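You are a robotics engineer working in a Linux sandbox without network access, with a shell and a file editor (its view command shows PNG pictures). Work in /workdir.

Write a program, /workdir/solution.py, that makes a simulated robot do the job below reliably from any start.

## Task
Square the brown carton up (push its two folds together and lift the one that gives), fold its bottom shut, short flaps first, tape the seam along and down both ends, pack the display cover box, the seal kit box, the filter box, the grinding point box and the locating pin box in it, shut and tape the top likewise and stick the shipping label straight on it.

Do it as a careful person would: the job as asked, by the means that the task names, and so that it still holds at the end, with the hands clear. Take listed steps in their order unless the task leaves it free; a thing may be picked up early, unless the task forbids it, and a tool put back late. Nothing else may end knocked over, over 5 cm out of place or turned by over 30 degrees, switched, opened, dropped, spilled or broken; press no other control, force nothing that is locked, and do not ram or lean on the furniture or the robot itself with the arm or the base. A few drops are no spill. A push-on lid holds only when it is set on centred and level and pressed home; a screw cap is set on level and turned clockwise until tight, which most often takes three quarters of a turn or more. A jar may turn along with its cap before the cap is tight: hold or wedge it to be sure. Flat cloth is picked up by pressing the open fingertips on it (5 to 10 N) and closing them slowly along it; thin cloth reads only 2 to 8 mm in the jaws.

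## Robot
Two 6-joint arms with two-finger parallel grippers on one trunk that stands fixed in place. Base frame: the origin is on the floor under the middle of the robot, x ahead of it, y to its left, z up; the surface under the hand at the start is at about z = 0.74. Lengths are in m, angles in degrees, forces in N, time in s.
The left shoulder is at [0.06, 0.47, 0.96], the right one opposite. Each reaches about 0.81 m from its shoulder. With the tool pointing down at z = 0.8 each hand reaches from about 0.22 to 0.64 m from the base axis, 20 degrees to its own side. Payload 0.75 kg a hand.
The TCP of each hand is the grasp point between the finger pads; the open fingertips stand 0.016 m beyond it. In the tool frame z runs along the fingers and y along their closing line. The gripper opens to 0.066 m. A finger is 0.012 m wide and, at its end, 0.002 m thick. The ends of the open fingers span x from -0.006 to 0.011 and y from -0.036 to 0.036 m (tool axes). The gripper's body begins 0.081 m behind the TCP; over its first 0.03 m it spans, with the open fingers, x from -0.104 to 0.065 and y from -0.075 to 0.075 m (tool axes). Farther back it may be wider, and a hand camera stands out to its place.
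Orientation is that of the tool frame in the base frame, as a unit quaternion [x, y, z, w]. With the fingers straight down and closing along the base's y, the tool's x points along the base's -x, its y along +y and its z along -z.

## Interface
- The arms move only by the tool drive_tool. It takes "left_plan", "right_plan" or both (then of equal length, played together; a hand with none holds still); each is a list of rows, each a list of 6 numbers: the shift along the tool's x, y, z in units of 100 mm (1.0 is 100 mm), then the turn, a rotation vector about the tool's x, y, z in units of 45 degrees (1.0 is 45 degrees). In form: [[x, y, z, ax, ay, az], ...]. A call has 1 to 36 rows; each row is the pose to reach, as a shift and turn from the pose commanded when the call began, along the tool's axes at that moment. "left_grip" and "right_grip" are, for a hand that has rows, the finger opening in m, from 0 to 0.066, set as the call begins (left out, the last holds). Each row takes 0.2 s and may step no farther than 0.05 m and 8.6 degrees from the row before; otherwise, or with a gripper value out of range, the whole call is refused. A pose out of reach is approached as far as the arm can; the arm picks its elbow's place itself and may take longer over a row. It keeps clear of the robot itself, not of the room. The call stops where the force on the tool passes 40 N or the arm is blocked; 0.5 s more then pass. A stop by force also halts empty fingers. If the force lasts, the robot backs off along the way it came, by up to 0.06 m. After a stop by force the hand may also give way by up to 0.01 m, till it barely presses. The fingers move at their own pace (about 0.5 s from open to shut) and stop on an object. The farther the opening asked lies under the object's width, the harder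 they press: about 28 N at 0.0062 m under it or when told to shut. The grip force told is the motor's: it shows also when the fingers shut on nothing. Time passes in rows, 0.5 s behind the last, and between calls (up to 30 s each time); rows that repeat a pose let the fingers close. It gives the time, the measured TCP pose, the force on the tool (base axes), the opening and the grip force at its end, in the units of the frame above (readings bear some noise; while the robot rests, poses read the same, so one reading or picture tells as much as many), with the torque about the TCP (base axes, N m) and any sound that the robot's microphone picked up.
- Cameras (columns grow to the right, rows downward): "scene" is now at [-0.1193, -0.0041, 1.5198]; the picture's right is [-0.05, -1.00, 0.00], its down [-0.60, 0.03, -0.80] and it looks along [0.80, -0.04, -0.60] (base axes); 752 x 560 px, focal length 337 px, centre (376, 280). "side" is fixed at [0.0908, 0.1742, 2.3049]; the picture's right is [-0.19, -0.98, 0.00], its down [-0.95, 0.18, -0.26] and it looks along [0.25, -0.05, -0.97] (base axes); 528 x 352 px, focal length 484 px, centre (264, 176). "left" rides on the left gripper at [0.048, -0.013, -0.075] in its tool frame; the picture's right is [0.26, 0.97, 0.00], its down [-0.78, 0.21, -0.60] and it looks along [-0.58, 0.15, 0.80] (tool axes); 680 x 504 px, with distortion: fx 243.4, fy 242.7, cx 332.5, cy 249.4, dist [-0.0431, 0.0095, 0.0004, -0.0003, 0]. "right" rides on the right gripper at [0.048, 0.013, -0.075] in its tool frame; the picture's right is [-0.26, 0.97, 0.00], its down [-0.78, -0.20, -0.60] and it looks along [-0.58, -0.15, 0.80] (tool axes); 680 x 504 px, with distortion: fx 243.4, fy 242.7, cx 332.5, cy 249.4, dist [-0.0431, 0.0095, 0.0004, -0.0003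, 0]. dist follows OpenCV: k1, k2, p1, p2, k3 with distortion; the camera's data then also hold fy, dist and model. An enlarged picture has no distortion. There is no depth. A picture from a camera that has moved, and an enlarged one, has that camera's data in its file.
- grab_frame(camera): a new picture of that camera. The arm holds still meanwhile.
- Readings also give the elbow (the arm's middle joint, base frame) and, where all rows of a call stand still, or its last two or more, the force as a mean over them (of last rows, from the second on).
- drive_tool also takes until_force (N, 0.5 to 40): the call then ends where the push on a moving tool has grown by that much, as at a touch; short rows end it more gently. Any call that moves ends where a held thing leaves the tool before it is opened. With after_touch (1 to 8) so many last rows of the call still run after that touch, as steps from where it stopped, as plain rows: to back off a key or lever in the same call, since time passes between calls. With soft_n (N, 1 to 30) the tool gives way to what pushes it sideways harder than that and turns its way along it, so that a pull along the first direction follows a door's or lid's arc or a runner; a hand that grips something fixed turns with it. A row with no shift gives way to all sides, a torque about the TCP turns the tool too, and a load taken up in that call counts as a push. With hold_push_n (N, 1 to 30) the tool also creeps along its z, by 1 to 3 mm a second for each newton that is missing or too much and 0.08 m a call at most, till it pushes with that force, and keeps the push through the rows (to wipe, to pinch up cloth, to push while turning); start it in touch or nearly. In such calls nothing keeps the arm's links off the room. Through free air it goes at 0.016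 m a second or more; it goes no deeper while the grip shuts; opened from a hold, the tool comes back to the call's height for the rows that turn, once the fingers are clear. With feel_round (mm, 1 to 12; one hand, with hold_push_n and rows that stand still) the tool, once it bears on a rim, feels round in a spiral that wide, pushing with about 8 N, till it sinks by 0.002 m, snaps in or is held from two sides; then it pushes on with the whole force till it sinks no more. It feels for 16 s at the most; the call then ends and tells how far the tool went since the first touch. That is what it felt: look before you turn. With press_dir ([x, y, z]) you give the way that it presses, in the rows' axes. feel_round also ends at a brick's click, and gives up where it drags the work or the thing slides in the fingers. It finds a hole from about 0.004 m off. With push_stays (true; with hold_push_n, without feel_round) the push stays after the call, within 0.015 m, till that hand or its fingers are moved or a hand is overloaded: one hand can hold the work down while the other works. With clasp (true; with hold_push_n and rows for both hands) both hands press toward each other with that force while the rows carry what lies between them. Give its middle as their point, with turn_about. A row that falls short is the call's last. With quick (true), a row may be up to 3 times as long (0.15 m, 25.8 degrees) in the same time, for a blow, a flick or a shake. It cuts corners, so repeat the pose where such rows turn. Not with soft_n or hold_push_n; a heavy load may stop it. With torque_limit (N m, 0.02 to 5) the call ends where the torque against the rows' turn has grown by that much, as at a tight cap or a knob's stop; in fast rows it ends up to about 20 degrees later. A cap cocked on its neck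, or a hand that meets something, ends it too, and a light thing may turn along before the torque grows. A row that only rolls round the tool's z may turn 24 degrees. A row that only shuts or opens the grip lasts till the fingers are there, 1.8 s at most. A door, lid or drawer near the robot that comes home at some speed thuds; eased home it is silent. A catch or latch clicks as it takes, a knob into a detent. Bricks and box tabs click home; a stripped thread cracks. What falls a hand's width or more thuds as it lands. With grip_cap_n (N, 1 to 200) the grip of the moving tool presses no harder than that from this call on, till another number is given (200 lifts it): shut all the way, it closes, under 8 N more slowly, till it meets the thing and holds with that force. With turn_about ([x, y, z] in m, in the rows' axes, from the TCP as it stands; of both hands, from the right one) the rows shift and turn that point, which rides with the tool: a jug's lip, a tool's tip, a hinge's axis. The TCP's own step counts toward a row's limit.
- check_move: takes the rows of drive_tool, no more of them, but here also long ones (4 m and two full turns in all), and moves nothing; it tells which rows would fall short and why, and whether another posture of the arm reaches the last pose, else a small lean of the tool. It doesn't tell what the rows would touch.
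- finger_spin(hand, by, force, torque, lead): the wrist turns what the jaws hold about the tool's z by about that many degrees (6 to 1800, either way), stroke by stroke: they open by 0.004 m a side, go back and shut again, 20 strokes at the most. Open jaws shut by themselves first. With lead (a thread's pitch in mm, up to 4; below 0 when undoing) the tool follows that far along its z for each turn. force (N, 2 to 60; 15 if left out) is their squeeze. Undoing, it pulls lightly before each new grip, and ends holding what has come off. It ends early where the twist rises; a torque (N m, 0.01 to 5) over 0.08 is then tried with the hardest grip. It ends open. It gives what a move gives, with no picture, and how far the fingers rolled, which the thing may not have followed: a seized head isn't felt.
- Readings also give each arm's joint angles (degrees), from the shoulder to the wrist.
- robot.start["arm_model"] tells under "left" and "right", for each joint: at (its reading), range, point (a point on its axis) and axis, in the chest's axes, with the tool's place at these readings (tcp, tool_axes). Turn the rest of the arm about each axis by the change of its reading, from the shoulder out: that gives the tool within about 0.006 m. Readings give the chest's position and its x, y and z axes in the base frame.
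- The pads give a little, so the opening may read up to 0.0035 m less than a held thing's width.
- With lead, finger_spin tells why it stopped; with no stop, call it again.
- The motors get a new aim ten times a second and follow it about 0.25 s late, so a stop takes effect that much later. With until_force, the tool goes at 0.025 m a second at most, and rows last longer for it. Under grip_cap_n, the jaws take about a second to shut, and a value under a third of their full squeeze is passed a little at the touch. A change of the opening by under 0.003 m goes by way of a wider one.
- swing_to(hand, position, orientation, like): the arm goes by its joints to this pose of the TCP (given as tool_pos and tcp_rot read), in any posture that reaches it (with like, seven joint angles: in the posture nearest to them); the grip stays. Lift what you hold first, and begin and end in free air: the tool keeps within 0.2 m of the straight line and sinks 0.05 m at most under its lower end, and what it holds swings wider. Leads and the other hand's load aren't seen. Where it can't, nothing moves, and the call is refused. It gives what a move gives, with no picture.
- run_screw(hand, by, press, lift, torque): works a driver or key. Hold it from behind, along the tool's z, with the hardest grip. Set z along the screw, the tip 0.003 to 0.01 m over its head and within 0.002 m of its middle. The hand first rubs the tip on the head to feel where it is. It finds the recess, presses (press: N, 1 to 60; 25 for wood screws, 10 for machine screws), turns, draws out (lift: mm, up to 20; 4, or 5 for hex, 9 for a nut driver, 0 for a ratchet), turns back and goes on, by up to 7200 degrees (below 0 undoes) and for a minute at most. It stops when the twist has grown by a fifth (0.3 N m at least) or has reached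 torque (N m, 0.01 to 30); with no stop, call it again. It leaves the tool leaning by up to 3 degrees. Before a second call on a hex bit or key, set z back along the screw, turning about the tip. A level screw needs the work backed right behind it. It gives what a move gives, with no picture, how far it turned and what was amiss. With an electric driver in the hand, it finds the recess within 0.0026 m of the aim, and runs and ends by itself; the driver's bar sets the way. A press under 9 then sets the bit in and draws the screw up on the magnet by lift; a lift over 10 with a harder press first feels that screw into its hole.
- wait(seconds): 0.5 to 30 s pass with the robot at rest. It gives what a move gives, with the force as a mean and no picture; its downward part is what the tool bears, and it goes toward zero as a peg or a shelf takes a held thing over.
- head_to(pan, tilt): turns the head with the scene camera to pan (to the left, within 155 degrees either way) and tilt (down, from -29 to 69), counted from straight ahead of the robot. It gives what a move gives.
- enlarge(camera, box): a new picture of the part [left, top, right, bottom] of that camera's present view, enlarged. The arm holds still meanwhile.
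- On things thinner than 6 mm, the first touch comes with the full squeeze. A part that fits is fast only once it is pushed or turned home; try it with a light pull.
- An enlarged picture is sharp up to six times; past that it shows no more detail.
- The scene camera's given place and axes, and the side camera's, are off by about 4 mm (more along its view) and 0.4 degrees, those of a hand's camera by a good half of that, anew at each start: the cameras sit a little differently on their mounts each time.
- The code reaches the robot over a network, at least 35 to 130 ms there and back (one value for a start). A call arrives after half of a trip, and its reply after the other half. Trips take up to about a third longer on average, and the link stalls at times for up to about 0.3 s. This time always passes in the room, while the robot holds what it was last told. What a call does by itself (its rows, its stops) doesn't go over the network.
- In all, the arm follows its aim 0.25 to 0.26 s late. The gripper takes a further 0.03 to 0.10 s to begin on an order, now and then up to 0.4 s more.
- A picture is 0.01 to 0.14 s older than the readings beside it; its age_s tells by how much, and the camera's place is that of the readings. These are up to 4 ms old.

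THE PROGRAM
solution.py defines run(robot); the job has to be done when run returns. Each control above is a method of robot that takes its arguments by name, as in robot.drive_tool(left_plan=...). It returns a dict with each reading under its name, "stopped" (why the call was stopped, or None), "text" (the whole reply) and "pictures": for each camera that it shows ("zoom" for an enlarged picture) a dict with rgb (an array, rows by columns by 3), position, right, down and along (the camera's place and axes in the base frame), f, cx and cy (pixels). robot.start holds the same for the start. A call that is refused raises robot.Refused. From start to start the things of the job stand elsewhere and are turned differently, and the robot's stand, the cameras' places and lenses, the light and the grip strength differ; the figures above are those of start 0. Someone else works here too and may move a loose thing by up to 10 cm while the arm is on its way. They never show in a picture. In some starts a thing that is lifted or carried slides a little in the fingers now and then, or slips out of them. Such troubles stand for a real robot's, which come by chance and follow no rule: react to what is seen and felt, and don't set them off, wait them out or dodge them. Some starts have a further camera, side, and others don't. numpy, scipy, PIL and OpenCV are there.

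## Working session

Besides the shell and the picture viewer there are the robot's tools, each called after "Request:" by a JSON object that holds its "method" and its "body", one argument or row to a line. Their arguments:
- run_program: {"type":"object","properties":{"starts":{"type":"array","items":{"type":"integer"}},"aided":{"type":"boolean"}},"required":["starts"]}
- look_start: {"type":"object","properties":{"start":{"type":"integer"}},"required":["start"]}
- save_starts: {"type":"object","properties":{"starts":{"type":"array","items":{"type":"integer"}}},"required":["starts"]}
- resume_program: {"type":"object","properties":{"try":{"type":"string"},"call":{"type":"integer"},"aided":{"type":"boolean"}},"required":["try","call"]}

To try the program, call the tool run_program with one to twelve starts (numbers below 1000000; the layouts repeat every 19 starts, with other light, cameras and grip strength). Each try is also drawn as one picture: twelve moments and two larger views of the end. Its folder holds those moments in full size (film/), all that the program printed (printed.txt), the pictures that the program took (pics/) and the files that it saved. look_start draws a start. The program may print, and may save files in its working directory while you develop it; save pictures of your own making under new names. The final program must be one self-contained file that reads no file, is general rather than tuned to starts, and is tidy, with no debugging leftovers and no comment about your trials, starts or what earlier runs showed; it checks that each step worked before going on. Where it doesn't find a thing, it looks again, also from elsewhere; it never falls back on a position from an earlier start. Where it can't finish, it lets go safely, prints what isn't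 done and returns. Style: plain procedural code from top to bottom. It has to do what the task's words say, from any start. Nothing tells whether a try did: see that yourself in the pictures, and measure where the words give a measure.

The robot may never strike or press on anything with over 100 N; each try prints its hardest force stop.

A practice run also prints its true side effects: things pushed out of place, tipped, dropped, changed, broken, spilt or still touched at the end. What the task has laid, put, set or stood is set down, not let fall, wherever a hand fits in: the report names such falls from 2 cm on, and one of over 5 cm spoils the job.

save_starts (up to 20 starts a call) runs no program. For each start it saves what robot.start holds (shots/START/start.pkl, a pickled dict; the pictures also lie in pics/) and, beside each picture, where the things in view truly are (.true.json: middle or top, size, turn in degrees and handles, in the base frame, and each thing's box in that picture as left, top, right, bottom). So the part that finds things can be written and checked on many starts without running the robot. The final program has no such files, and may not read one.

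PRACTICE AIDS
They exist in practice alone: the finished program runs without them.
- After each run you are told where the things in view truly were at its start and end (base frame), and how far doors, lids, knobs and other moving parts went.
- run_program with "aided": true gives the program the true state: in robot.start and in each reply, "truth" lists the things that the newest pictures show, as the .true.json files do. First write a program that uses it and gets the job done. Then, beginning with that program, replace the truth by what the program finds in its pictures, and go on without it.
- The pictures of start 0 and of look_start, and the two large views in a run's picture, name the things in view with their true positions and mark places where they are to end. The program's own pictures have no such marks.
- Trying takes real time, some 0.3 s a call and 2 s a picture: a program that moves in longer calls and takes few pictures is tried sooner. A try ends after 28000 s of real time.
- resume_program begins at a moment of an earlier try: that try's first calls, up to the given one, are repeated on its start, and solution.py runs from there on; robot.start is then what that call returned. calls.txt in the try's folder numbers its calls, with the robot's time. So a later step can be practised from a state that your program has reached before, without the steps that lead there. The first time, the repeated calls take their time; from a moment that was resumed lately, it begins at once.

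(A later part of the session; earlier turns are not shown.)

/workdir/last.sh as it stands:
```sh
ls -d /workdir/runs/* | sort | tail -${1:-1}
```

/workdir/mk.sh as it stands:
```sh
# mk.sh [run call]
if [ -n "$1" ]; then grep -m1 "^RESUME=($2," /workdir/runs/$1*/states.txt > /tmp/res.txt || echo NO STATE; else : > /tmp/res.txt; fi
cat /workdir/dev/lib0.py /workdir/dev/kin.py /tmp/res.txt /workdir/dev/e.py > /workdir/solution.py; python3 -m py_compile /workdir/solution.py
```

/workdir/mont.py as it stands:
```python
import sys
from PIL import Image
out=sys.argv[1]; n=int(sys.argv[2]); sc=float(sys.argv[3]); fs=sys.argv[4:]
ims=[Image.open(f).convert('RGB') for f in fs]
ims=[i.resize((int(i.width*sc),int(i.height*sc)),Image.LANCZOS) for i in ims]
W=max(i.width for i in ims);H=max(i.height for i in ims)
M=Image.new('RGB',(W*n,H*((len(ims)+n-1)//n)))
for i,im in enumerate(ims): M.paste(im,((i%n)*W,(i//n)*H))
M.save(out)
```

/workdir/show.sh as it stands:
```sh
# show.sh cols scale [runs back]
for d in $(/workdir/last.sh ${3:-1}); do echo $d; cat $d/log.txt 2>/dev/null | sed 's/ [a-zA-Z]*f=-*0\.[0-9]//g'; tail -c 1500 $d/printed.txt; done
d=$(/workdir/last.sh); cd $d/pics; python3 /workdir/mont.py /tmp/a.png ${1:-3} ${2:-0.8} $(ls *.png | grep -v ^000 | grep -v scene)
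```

Request:
{"method": "resume_program", "body": {
  "try": "025_start2",
  "call": 65,
  "aided": true
}}

```text
start 2: the program ran to its end; ended at 129 s after 17 calls; force stops 0; side effects: pk carton back bottom is still touched; pk carton front bottom is still touched; picture: runs/027_start2/film.png
truly, at the start (base frame, m): brown carton middle [0.465, 0.125, 0.742], turned -90.0 degrees; display cover box middle [0.344, 0.31, 0.752], turned -98.0 degrees; brown carton inside top [0.42, 0.125, 0.818], turned -90.0 degrees; seal kit box middle [0.67, 0.221, 0.752], turned -18.0 degrees; filter box middle [0.489, 0.428, 0.758], turned -147.0 degrees; grinding point box middle [0.357, 0.568, 0.751], turned 152.0 degrees; locating pin box middle [0.484, -0.443, 0.754], turned -180.0 degrees; shipping label middle [0.6, 0.37, 0.815], turned -90.0 degrees; brown carton back bottom flap middle [0.376, -0.025, 0.751], turned to 0.0 degrees (shut 90.0, open 0.0); brown carton back wall middle [0.465, -0.025, 0.751], turned to 178.0 degrees (shut 90.0, open 0.0); brown carton front bottom flap middle [0.376, 0.125, 0.742], turned to 0.0 degrees (shut 90.0, open 0.0); brown carton left bottom flap middle [0.38, 0.16, 0.748], turned to 0.0 degrees (shut 90.0, open 0.0); brown carton left wall middle [0.465, 0.16, 0.748], turned to 2.0 degrees (shut 90.0, open 0.0); brown carton back top flap middle [0.554, -0.025, 0.751], turned to 0.0 degrees (shut 90.0, open 0.0); label feeder middle [0.626, 0.37, 0.777], turned -90.0 degrees; brown carton front top flap middle [0.554, 0.125, 0.742], turned to 0.0 degrees (shut 90.0, open 0.0)
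truly, at the end (base frame, m): brown carton middle [0.386, -0.046, 0.866], turned -33.0 degrees; display cover box middle [0.344, 0.31, 0.752], turned -98.0 degrees; brown carton inside top [0.427, 0.017, 0.914], turned -33.0 degrees; seal kit box middle [0.67, 0.221, 0.752], turned -18.0 degrees; filter box middle [0.489, 0.428, 0.758], turned -147.0 degrees; grinding point box middle [0.357, 0.568, 0.751], turned 152.0 degrees; locating pin box middle [0.484, -0.443, 0.754], turned -180.0 degrees; shipping label middle [0.6, 0.37, 0.815], turned -90.0 degrees; brown carton front bottom flap middle [0.386, -0.047, 0.955], turned to 3.7 degrees (shut 90.0, open 0.0); brown carton back bottom flap middle [0.466, 0.066, 0.958], turned to 19.6 degrees (shut 90.0, open 0.0); brown carton back wall middle [0.475, 0.079, 0.872], turned to 92.1 degrees (shut 90.0, open 0.0); brown carton left bottom flap middle [0.367, 0.054, 0.922], turned to 81.3 degrees (shut 90.0, open 0.0); brown carton right bottom flap middle [0.492, -0.024, 0.917], turned to 88.0 degrees (shut 90.0, open 0.0); brown carton left wall middle [0.337, 0.078, 0.869], turned to 87.9 degrees (shut 90.0, open 0.0); brown carton right wall middle [0.524, -0.044, 0.869], turned to 87.9 degrees (shut 90.0, open 0.0); brown carton front top flap middle [0.388, -0.044, 0.778], turned to -1.0 degrees (shut 90.0, open 0.0)
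truly, parts that move: brown carton back bottom flap turns from 90 (shut) to 0 (open) degrees: 0 at the start, -1.4 to 26.3 on the way, 19.6 at the end; brown carton back wall turns from 90 (shut) to 0 (open) degrees: 178 at the start, 90.6 to 178 on the way, 92.1 at the end; brown carton front bottom flap turns from 90 (shut) to 0 (open) degrees: 0 at the start, -1.5 to 14.4 on the way, 3.7 at the end; brown carton left bottom flap turns from 90 (shut) to 0 (open) degrees: 0 at the start, 0 to 131.7 on the way, 81.3 at the end; brown carton left wall turns from 90 (shut) to 0 (open) degrees: 2 at the start, 2 to 89.4 on the way, 87.9 at the end; brown carton back top flap turns from 90 (shut) to 0 (open) degrees: 0 at the start, 0 to 1 on the way, 1 at the end; brown carton front top flap turns from 90 (shut) to 0 (open) degrees: 0 at the start, -5 to 0 on the way, -1 at the end; brown carton right wall turns from 90 (shut) to 0 (open) degrees: 88.5 at the start, 87.5 to 89.4 on the way, 87.9 at the end
```

```bash
cd /workdir; ./show.sh 4 0.45 | cut -c1-260
```

```text
/workdir/runs/027_start2
pre l [0.4258 0.1734 0.948 ] F[-1.  0. -3.] r [ 0.4005 -0.1611  0.9471] F[ 1.  1. -4.]
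 C=([0.333, 0.014, 0.866], -94.0, 90) lw=88.5 rbf=1.5 rw=88.5
145 l [0.4189 0.0861 0.8798] F[-5.  2.  1.] r [ 0.4077 -0.0733  0.8833] F[-3. -2.  3.]
 C=([0.338, 0.022, 0.866], -94.0, 90) Fbf=-1.5 bw=92.5 lbf=131.0 lw=87.5 rbf=145.3 rw=87.5
back l [0.4206 0.1071 0.9831] F[ 0. -1. -3.] r [ 0.4081 -0.0957  0.9823] F[ 1.  1. -3.]
 C=([0.334, 0.016, 0.866], -94.0, 90) Fbf=-1.4 bbf=-1.4 bw=92.2 lbf=79.6 lw=87.8 rbf=88.4 rw=87.8
MARK short 73
pre l [0.5255 0.0362 0.9473] F[11. -7.  1.] r [ 0.2964 -0.0202  0.9658] F[1. 1. 2.]
 C=([0.334, 0.016, 0.866], -94.0, 90) Fbf=-1.4 bbf=-1.4 btf=1.0 bw=92.2 lbf=79.6 lw=87.8 rbf=88.4 rw=87.8
90 l [0.4765 0.0649 0.9426] F[18. -1. 12.] r [ 0.3575 -0.0114  0.9351] F[-13.  -9.  15.]
 C=([0.35, -0.006, 0.866], -71.0, 90) Fbf=14.4 Ftf=-3.2 bbf=20.3 bw=90.6 lbf=80.5 lw=89.4 rbf=88.2 rw=89.4
 l [0.4785 0.0663 0.941 ] F[18. -1. 13.] r [ 0.3597 -0.0109  0.9349] F[-15. -10.  17.]
 C=([0.352, -0.005, 0.866], -71.0, 90) Fbf=14.3 Ftf=-4.6 bbf=20.8 bw=90.6 lbf=80.7 lw=89.4 rbf=88.2 rw=89.4
back l [0.4486 0.0784 0.9573] F[ 2.  3. -4.] r [ 0.3804 -0.0481  0.9586] F[-2. -3. -3.]
 C=([0.386, -0.046, 0.866], -33.0, 88) Fbf=3.7 Ftf=-1.0 bbf=19.6 bw=92.1 lbf=81.3 lw=87.9 rbf=88.0 rw=87.9
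MARK long 82
```

View /tmp/a.png

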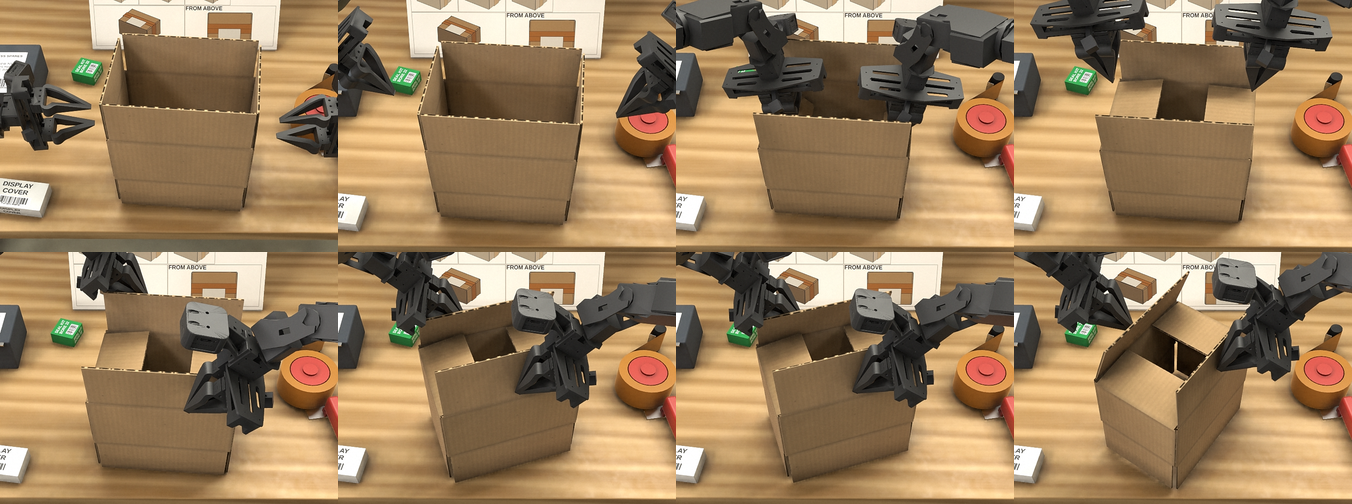

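```bash
cd /workdir && ls && cat lib0.py && cat kin.py && cat dev/e.py && cat mk.sh show.sh
```

```text
__pycache__
dev
last.sh
mk.sh
mont.py
pics
runs
shots
show.sh
solution.py
start0cat: lib0.py: No such file or directory
```

```bash
cd /workdir && ls runs | tail -8 && ls runs/027_start2 runs/027_start2/pics runs/027_start2/film && cat runs/027_start2/log.txt | tail -60
```

```text
020_start2
021_start2
022_start2
023_start2
024_start2
025_start2
026_start2
027_start2
runs/027_start2:
arm.jsonl
calls.txt
film
film.png
log.txt
pics
printed.txt
solution.py
states.txt

runs/027_start2/film:
00_67s.png
01_67s.png
02_74s.png
03_74s.png
04_90s.png
05_90s.png
06_97s.png
07_97s.png
08_128s.png
09_128s.png
10_129s.png
11_129s.png

runs/027_start2/pics:
081_zoom.json
081_zoom.png
084_zoom.json
084_zoom.png
087_zoom.json
087_zoom.png
091_zoom.json
091_zoom.png
093_zoom.json
093_zoom.png
096_zoom.json
096_zoom.png
098_zoom.json
098_zoom.png
102_zoom.json
102_zoom.png
pre l [0.4258 0.1734 0.948 ] F[-1.  0. -3.] r [ 0.4005 -0.1611  0.9471] F[ 1.  1. -4.]
 C=([0.333, 0.014, 0.866], -94.0, 90) Fbf=0.9 bbf=0.0 lbf=-0.0 ltf=-0.0 lw=88.5 rbf=1.5 rtf=-0.0 rw=88.5
145 l [0.4189 0.0861 0.8798] F[-5.  2.  1.] r [ 0.4077 -0.0733  0.8833] F[-3. -2.  3.]
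 C=([0.338, 0.022, 0.866], -94.0, 90) Fbf=-1.5 bw=92.5 lbf=131.0 ltf=-0.0 lw=87.5 rbf=145.3 rtf=-0.0 rw=87.5
back l [0.4206 0.1071 0.9831] F[ 0. -1. -3.] r [ 0.4081 -0.0957  0.9823] F[ 1.  1. -3.]
 C=([0.334, 0.016, 0.866], -94.0, 90) Fbf=-1.4 bbf=-1.4 bw=92.2 lbf=79.6 lw=87.8 rbf=88.4 rtf=-0.0 rw=87.8
MARK short 73
pre l [0.5255 0.0362 0.9473] F[11. -7.  1.] r [ 0.2964 -0.0202  0.9658] F[1. 1. 2.]
 C=([0.334, 0.016, 0.866], -94.0, 90) Fbf=-1.4 bbf=-1.4 btf=1.0 bw=92.2 lbf=79.6 lw=87.8 rbf=88.4 rw=87.8
90 l [0.4765 0.0649 0.9426] F[18. -1. 12.] r [ 0.3575 -0.0114  0.9351] F[-13.  -9.  15.]
 C=([0.35, -0.006, 0.866], -71.0, 90) Fbf=14.4 Ftf=-3.2 bbf=20.3 bw=90.6 lbf=80.5 lw=89.4 rbf=88.2 rw=89.4
 l [0.4785 0.0663 0.941 ] F[18. -1. 13.] r [ 0.3597 -0.0109  0.9349] F[-15. -10.  17.]
 C=([0.352, -0.005, 0.866], -71.0, 90) Fbf=14.3 Ftf=-4.6 bbf=20.8 bw=90.6 lbf=80.7 lw=89.4 rbf=88.2 rw=89.4
back l [0.4486 0.0784 0.9573] F[ 2.  3. -4.] r [ 0.3804 -0.0481  0.9586] F[-2. -3. -3.]
 C=([0.386, -0.046, 0.866], -33.0, 88) Fbf=3.7 Ftf=-1.0 bbf=19.6 bw=92.1 lbf=81.3 lw=87.9 rbf=88.0 rw=87.9
MARK long 82
```

```bash
cd /workdir; ls dev; cat mk.sh show.sh last.sh; cat dev/lib0.py dev/kin.py dev/e.py
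```

```text
e.py
fitk.py
fitk2.py
gunlib.py
kin.py
lib0.py
util.py
# mk.sh [run call]
if [ -n "$1" ]; then grep -m1 "^RESUME=($2," /workdir/runs/$1*/states.txt > /tmp/res.txt || echo NO STATE; else : > /tmp/res.txt; fi
cat /workdir/dev/lib0.py /workdir/dev/kin.py /tmp/res.txt /workdir/dev/e.py > /workdir/solution.py; python3 -m py_compile /workdir/solution.py
# show.sh cols scale [runs back]
for d in $(/workdir/last.sh ${3:-1}); do echo $d; cat $d/log.txt 2>/dev/null | sed 's/ [a-zA-Z]*f=-*0\.[0-9]//g'; tail -c 1500 $d/printed.txt; done
d=$(/workdir/last.sh); cd $d/pics; python3 /workdir/mont.py /tmp/a.png ${1:-3} ${2:-0.8} $(ls *.png | grep -v ^000 | grep -v scene)
ls -d /workdir/runs/* | sort | tail -${1:-1}
import numpy as np, time
from scipy.spatial.transform import Rotation as Rot, Slerp
np.set_printoptions(precision=4, suppress=True, linewidth=200)
A=lambda *a: np.array(a,float)
def unit(v): v=np.asarray(v,float); return v/np.linalg.norm(v)
def frame(z,y=None,x=None):
    z=unit(z)
    if y is not None:
        y=np.asarray(y,float); y=unit(y-z*(y@z)); x=np.cross(y,z)
    else:
        x=np.asarray(x,float); x=unit(x-z*(x@z)); y=np.cross(z,x)
    return np.column_stack([x,y,z])
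def rot(axis,deg): return Rot.from_rotvec(unit(axis)*np.radians(deg)).as_matrix()
S={}
def init(robot):
    S['robot']=robot; S['last']=robot.start
    S['cmd']={h:meas(h) for h in ('left','right')}
def meas(h,r=None):
    r=r or S['last']
    return np.array(r[h+'_tool_pos']),Rot.from_quat(r[h+'_tcp_rot']).as_matrix()
def note(r):
    if 'left_tool_pos' in r or 'right_tool_pos' in r: S['last']={**S['last'],**r}
    return r
def interp(a,b,t):
    return a[0]+(b[0]-a[0])*t, a[1]@Rot.from_rotvec(Rot.from_matrix(a[1].T@b[1]).as_rotvec()*t).as_matrix()
def move(left=None,right=None,step=0.04,turn=8,**kw):
    ways={h:(w if isinstance(w,list) else [w]) for h,w in (('left',left),('right',right)) if w is not None}
    n=max(len(w) for w in ways.values())
    for h in ways: ways[h]=[S['cmd'][h]]+ways[h]+[ways[h][-1]]*(n-len(ways[h]))
    rows={h:[] for h in ways}
    for i in range(n):
        k=1
        for w in ways.values():
            k=max(k,int(np.ceil(np.linalg.norm(w[i+1][0]-w[i][0])/step)),int(np.ceil(np.degrees(Rot.from_matrix(w[i][1].T@w[i+1][1]).magnitude())/turn)))
        for h,w in ways.items(): rows[h]+=[interp(w[i],w[i+1],(j+1)/k) for j in range(k)]
    N=len(next(iter(rows.values())))
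    for s in range(0,N,36):
        args=dict(kw)
        for h in rows:
            p0,R0=S['cmd'][h]
            args[h+'_plan']=[[float(v) for v in np.r_[R0.T@(p-p0)*10,Rot.from_matrix(R0.T@R).as_rotvec()/np.radians(45)]] for p,R in rows[h][s:s+36]]
        r=note(S['robot'].drive_tool(**args))
        if r['stopped']:
            print('STOP',r['stopped'])
            for h in rows: S['cmd'][h]=meas(h)
            return r
        for h in rows: S['cmd'][h]=rows[h][s:s+36][-1]
    return r
def rep(tag=''):
    for h in ('left','right'):
        p,R=meas(h); c,C=S['cmd'][h]
        print(tag,h[0],'t',S['last']['time'],'pos',p,'err',(p-c)*1000,'rot',np.degrees(Rot.from_matrix(R@C.T).as_rotvec()).round(1),'F',S['last'][h+'_force'],'w',S['last'][h+'_grip_width'],'q',S['last'][h+'_joint angles'])
import builtins
def print(*a):
    with open('log.txt','a') as f: builtins.print(*a,file=f)
def project(pic,P):
    d=np.asarray(P,float)-pic['position']
    u,v,w=d@pic['right'],d@pic['down'],d@pic['along']
    return np.stack([pic['cx']+pic['f']*u/w,pic['cy']+pic['f']*v/w],-1)
def swing(h,pose,**kw):
    r=note(S['robot'].swing_to(hand=h,position=[float(v) for v in pose[0]],orientation=[float(v) for v in Rot.from_matrix(pose[1]).as_quat()],**kw))
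    S['cmd'][h]=pose
    if r['stopped']: print('SWING STOP',r['stopped'])
    return r
def shot(cam='scene'):
    r=S['robot'].grab_frame(camera=cam); S['truth']=r.get('truth'); return r['pictures'][cam]
def zoom(P,rad,cam='scene',pic=None):
    pic=pic or S.get('view') or S['robot'].start['pictures'].get('scene') 
    c=project(pic,P); h=pic['f']*rad/((np.asarray(P)-pic['position'])@pic['along'])
    H,W=pic['rgb'].shape[:2]
    box=[max(0,c[0]-h*W/H),max(0,c[1]-h),min(W,c[0]+h*W/H),min(H,c[1]+h)]
    r=S['robot'].enlarge(camera=cam,box=[int(round(v)) for v in box]); S['truth']=r.get('truth')
    return r['pictures']['zoom']
def head(pan,tilt):
    note(S['robot'].head_to(pan=pan,tilt=tilt)); S['view']=shot()
def truth(tag=''):
    for t in S.get('truth') or []:
        if 'carton' in t['name'] or 'gun' in t['name'] or 'tape' in t['name'] or 'shipping' in t['name']:
            print(tag,{k:v for k,v in t.items() if k not in('box','shut_open','moves','handles')})
D=frame([0,0,-1],y=[0,1,0])
X,Y,Z=np.eye(3)
def sw(h,pose,flip=0):
    return swing(h,pose,like=[float(v) for v in ik(h,pose)[flip]])
def settle(n=2,gain=1.0,**tg):
    for i in range(n):
        a={}
        for h,t in tg.items():
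            m=meas(h); c=S['cmd'][h]
            a[h]=(c[0]+gain*(t[0]-m[0]),Rot.from_rotvec(gain*Rot.from_matrix(t[1]@m[1].T).as_rotvec()).as_matrix()@c[1])
        move(**a)
def goto(left=None,right=None,n=1,**kw):
    r=move(left,right,**kw)
    if not r['stopped']: settle(n,**{h:(w[-1] if isinstance(w,list) else w) for h,w in (('left',left),('right',right)) if w is not None})
    return r
def grip(h,w,n=1,**kw):
    return move(**{h:[S['cmd'][h]]*n,h+'_grip':w},**kw)
def thing(n):
    for t in S.get('truth') or []:
        if t['name']==n: return t
def rep(tag='',hands=('left','right')):
    for h in ([hands] if isinstance(hands,str) else hands):
        p,R=meas(h); c,C=S['cmd'][h]
        print(tag,h[0],'t',S['last']['time'],'pos',p,'err',((p-c)*1000).round(1),'rot',np.degrees(Rot.from_matrix(R@C.T).as_rotvec()).round(1),'F',S['last'][h+'_force'],'w',S['last'][h+'_grip_width'],S['last'][h+'_finger_force'],'q',np.delete(S['last'][h+'_joint angles'],2).round(0))
def rel(h,d,R=None,about=None,**kw):
    p,C=S['cmd'][h]
    if R is None: R=np.eye(3)
    if about is None: about=p
    return move(**{h:(about+R@(p-about)+np.asarray(d,float),R@C)},**kw)
class Count:
    def __init__(s,r,n): s._r=r; s.n=n; s.start=r.start; s.Refused=r.Refused
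    def __getattr__(s,k):
        f=getattr(s._r,k)
        def g(**kw):
            r=f(**kw); s.n+=1; return r
        return g
import pickle,base64
def mark(name):
    note(S['robot'].wait(seconds=0.5))
    v=S.get('view'); st={k:S[k] for k in S if k not in('robot','last','view','truth')}
    if v is not None: st['view']={**v,'rgb':np.zeros(v['rgb'].shape[:2]+(0,))}
    with open('mark_%s.txt'%name,'w') as f: f.write('RESUME=(%d,%r)\n'%(S['robot'].n,base64.b64encode(pickle.dumps(st)).decode()))
    print('MARK',name,S['robot'].n)
RESUME=None
def init(robot):
    S['robot']=Count(robot,RESUME[0] if RESUME else 0); S['last']=robot.start
    S['cmd']={h:meas(h) for h in ('left','right')}
    if RESUME: S.update(pickle.loads(base64.b64decode(RESUME[1])))
    return S['robot']
def tip(P,R): return (np.asarray(P,float)-0.016*R[:,2],R)
def aim(az,pitch,roll=0):
    """tool pointing to azimuth az, pitch below horizontal; big camera on top"""
    return rot(Z,az)@rot(Y,pitch)@rot(X,roll)@np.array([[0,0,1],[0,1,0],[-1,0,0.]])
def cart(tag=''):
    o={}
    for t in S.get('truth') or []:
        n=t['name']
        if n=='brown carton': o['C']=(t['centre'],t['yaw'],t['tilt'])
        elif n.startswith('brown carton') and 'now' in t: o[''.join(w[0] for w in n.split()[2:]).replace('f','F',1) if n.split()[2]=='front' else ''.join(w[0] for w in n.split()[2:])]=t['now']
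    print(tag,' '.join('%s=%s'%kv for kv in sorted(o.items())))
def both(dl,dr,**kw): return move(left=(S['cmd']['left'][0]+dl,S['cmd']['left'][1]),right=(S['cmd']['right'][0]+dr,S['cmd']['right'][1]),**kw)
def brief(tag=''):
    print(tag,*['%s %s e%s F%s'%(h[0],meas(h)[0].round(3),((meas(h)[0]-S['cmd'][h][0])*1000).round(),np.round(S['last'][h+'_force'])) for h in('left','right')])
import json
_move=move
def move(*a,**kw):
    r=_move(*a,**kw)
    if not r['stopped'] and 'hold_push_n' not in kw:
        with open('arm.jsonl','a') as f:
            for h in ('left','right'):
                if kw.get(h) is not None or (a and h=='left' and a[0] is not None) or (len(a)>1 and h=='right' and a[1] is not None):
                    f.write(json.dumps([h,S['cmd'][h][0].tolist(),S['cmd'][h][1].tolist(),r[h+'_joint angles'],r[h+'_force'],r[h+'_ft_torque'],r[h+'_tool_pos'],r[h+'_tcp_rot']])+'\n')
    return r
def _state():
    st={k:S[k] for k in S if k not in('robot','view','truth')}
    st['last']={k:v for k,v in S['last'].items() if k not in('pictures','truth','text','arm_model')}
    v=S.get('view')
    if v is not None: st['view']={**v,'rgb':np.zeros(v['rgb'].shape[:2]+(0,))}
    with open('states.txt','a') as f: f.write('RESUME=(%d,%r)\n'%(S['robot'].n,base64.b64encode(pickle.dumps(st)).decode()))
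class Count:
    def __init__(s,r,n): s._r=r; s.n=n; s.start=r.start; s.Refused=r.Refused
    def __getattr__(s,k):
        f=getattr(s._r,k)
        def g(**kw):
            _state(); r=f(**kw); s.n+=1; return r
        return g
def mark(name): _state(); print('MARK',name,S['robot'].n)
_move2=move
def move(left=None,right=None,**kw):
    r=_move2(left=left,right=right,**kw)
    for i in range(3):
        if not (r['stopped'] and 'held thing left' in r['stopped']) or S.get('holding'): break
        r=_move2(**{h:(w[-1] if isinstance(w,list) else w) for h,w in (('left',left),('right',right)) if w is not None},**kw)
    return r
def _Rx(a): c,s=np.cos(a),np.sin(a); return np.array([[1,0,0],[0,c,-s],[0,s,c]])
def _Ry(a): c,s=np.cos(a),np.sin(a); return np.array([[c,0,s],[0,1,0],[-s,0,c]])
def _Rz(a): c,s=np.cos(a),np.sin(a); return np.array([[c,-s,0],[s,c,0],[0,0,1]])
_R0=np.array([[0,0,1],[0,1,0],[-1,0,0.]])
_M=np.diag([1,-1,1.])
def fk(h,q):
    q=np.radians(q); sh=np.array([0.06,-0.47,0.96])
    R=_Rz(q[0])@_Ry(q[1]); el=sh+R@[0.0595,0,0.3]
    R=R@_Ry(q[3]-np.pi/2); wr=el+R@[0.3,0,0]
    R=R@_Rx(q[4])@_Ry(q[5])@_Rx(q[6]); p=wr+R@[0.1997,0,0]; R=R@_R0
    if h=='left': return _M@p,_M@R@_M,_M@el,_M@wr
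    return p,R,el,wr
def ik(h,pose):
    """both wrist postures, and wrist distance"""
    p,R=pose
    if h=='left': p,R=_M@p,_M@R@_M
    w=p-0.1997*R[:,2]-[0.06,-0.47,0.96]; d=np.linalg.norm(w); a=np.hypot(0.0595,0.3); b=0.3
    q1=np.arctan2(w[1],w[0]); r=np.hypot(w[0],w[1])
    dd=min(d,a+b-1e-4)
    up=np.arctan2(w[2],r)+np.arccos(np.clip((a*a+dd*dd-b*b)/(2*a*dd),-1,1))
    q2=np.arctan2(0.3,0.0595)-up
    fore=np.arctan2(w[2],r)-np.arccos(np.clip((b*b+dd*dd-a*a)/(2*b*dd),-1,1))
    q4=-fore-q2+np.pi/2
    W=(_Rz(q1)@_Ry(-fore)).T@R@_R0.T
    q6=np.arccos(np.clip(W[0,0],-1,1)); q5=np.arctan2(W[1,0],-W[2,0]); q7=np.arctan2(W[0,1],W[0,2])
    wrap=lambda x:(x+np.pi)%(2*np.pi)-np.pi
    return np.degrees([q1,q2,0,q4,q5,q6,q7]),np.degrees([q1,q2,0,q4,wrap(q5+np.pi),-q6,wrap(q7+np.pi)]),d
def jac(h,q):
    q=np.array(q,float); p,R,_,_=fk(h,q); J=[]
    for i in (0,1,3,4,5,6):
        d=q.copy(); d[i]+=1e-3; p2,R2,_,_=fk(h,d)
        J.append(np.r_[p2-p,Rot.from_matrix(R2@R.T).as_rotvec()]/np.radians(1e-3))
    return np.array(J).T
def near(h,pose,q):
    a,b,_=ik(h,pose); q=np.asarray(q,float)
    return a if abs((a[4]-q[4]+180)%360-180)<90 else b
KJ=np.array([78,260,210,70,130,25.])
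def give(h,pose,F,at=None):
    """command offset (dp, dR) that makes the tool at `pose` push with F"""
    q=near(h,pose,S['last'][h+'_joint angles']); J=jac(h,q)
    T=np.zeros(3) if at is None else np.cross(np.asarray(at)-pose[0],F)
    d=J@(J.T@np.r_[F,T]/KJ)
    return d[:3],Rot.from_rotvec(d[3:]).as_matrix()
def loaded(h,pose,F,off=np.zeros(3)):
    dp,dR=give(h,pose,F,pose[0]+0.016*pose[1][:,2]); return pose[0]+dp+off,dR@pose[1]
def tipof(h): p,R=meas(h); return p+0.016*R[:,2]
def brief(tag=''):
    print(tag,*['%s %s F%s'%(h[0],tipof(h).round(4),np.round(S['last'][h+'_force'])) for h in('left','right')])
def clamp_pose(h,Cc,l,e,beta,squeeze=0.0):
    """tips on the short wall, in a line along e; l points to the left end"""
    s=1 if h=='left' else -1
    R=frame(-s*l,y=s*e)
    R=R@rot(Y,beta)
    lead=max(-0.006*R[:,0]@(-s*l),0.011*R[:,0]@(-s*l))
    return tip(Cc+s*l*(0.1135+lead-squeeze),R)
H=('left','right')
def path(ws,**kw): return move(**{h:[w[h] for w in ws] for h in ws[0]},**kw)
def see(t='',C=(0.42,0.0,0.9),r=0.2): brief(t); zoom(A(*C),r); cart()
def run(robot):
    robot=init(robot)
    Cc=A(0.4095,0.0065,0.913); l=unit(A(0.017,0.223,0)); w=np.cross(l,Z)
    def P(a,r=0.045,tilt=45,out=0.0,up=0.006):
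        o={}
        for h,s in (('left',1),('right',-1)):
            d=np.cos(np.radians(a))*Z-s*l*np.sin(np.radians(a)); n=s*l*np.cos(np.radians(a))+Z*np.sin(np.radians(a))
            R=rot(w,-s*tilt)@frame(-Z,y=l)
            o[h]=tip(Cc+s*l*0.11+r*d+n*(0.0055+out)+up*Z+0.008*w,R)
        return o
    g=P(0,out=0.05)
    both(0.03*Y+0.1*Z,-0.03*Y+0.1*Z,left_grip=0,right_grip=0)
    path([g]); see('pre')
    path([P(a,tilt=np.interp(a,[0,60,145],[45,40,12]),r=np.interp(a,[90,145],[0.045,0.04]),up=np.interp(a,[0,100],[0.006,0.002])) for a in (0,20,40,60,80,100,115,130,145)],step=0.015); see(145)
    note(robot.wait(seconds=15))
    both(0.12*Z+0.02*Y,0.12*Z-0.02*Y); see('back'); mark('short')
    t=thing('brown carton inside'); Cc=A(*t['top'][:2],0.917); l=-rot(Z,t['yaw'])@X; w=np.cross(l,Z)
    def Q(a,r=0.05,out=0.0):
        o={}
        for h,s in (('left',1),('right',-1)):
            d=np.cos(np.radians(a))*Z-s*w*np.sin(np.radians(a)); n=s*w*np.cos(np.radians(a))+Z*np.sin(np.radians(a))
            R=aim(np.degrees(np.arctan2(-s*l[1],-s*l[0])),48)
            o[h]=tip(Cc+s*w*0.075+s*l*0.035+r*d+n*(0.009+out)+0.004*Z,R)
        return o
    g=Q(0,out=0.03)
    path([{h:(g[h][0]+0.06*Z,g[h][1]) for h in H},g]); see('pre')
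    path([Q(a) for a in range(0,91,15)],step=0.015); see(90)
    both(-0.006*Z,-0.006*Z); see(); note(robot.wait(seconds=30))
    both(0.06*Z+0.02*Y,0.06*Z-0.02*Y); see('back'); mark('long')
```

```bash
cd /workdir/runs/027_start2/pics && python3 /workdir/mont.py /tmp/a.png 2 1.0 091_zoom.png 093_zoom.png 096_zoom.png 102_zoom.png; ls
```

```text
081_zoom.json
081_zoom.png
084_zoom.json
084_zoom.png
087_zoom.json
087_zoom.png
091_zoom.json
091_zoom.png
093_zoom.json
093_zoom.png
096_zoom.json
096_zoom.png
098_zoom.json
098_zoom.png
102_zoom.json
102_zoom.png
```

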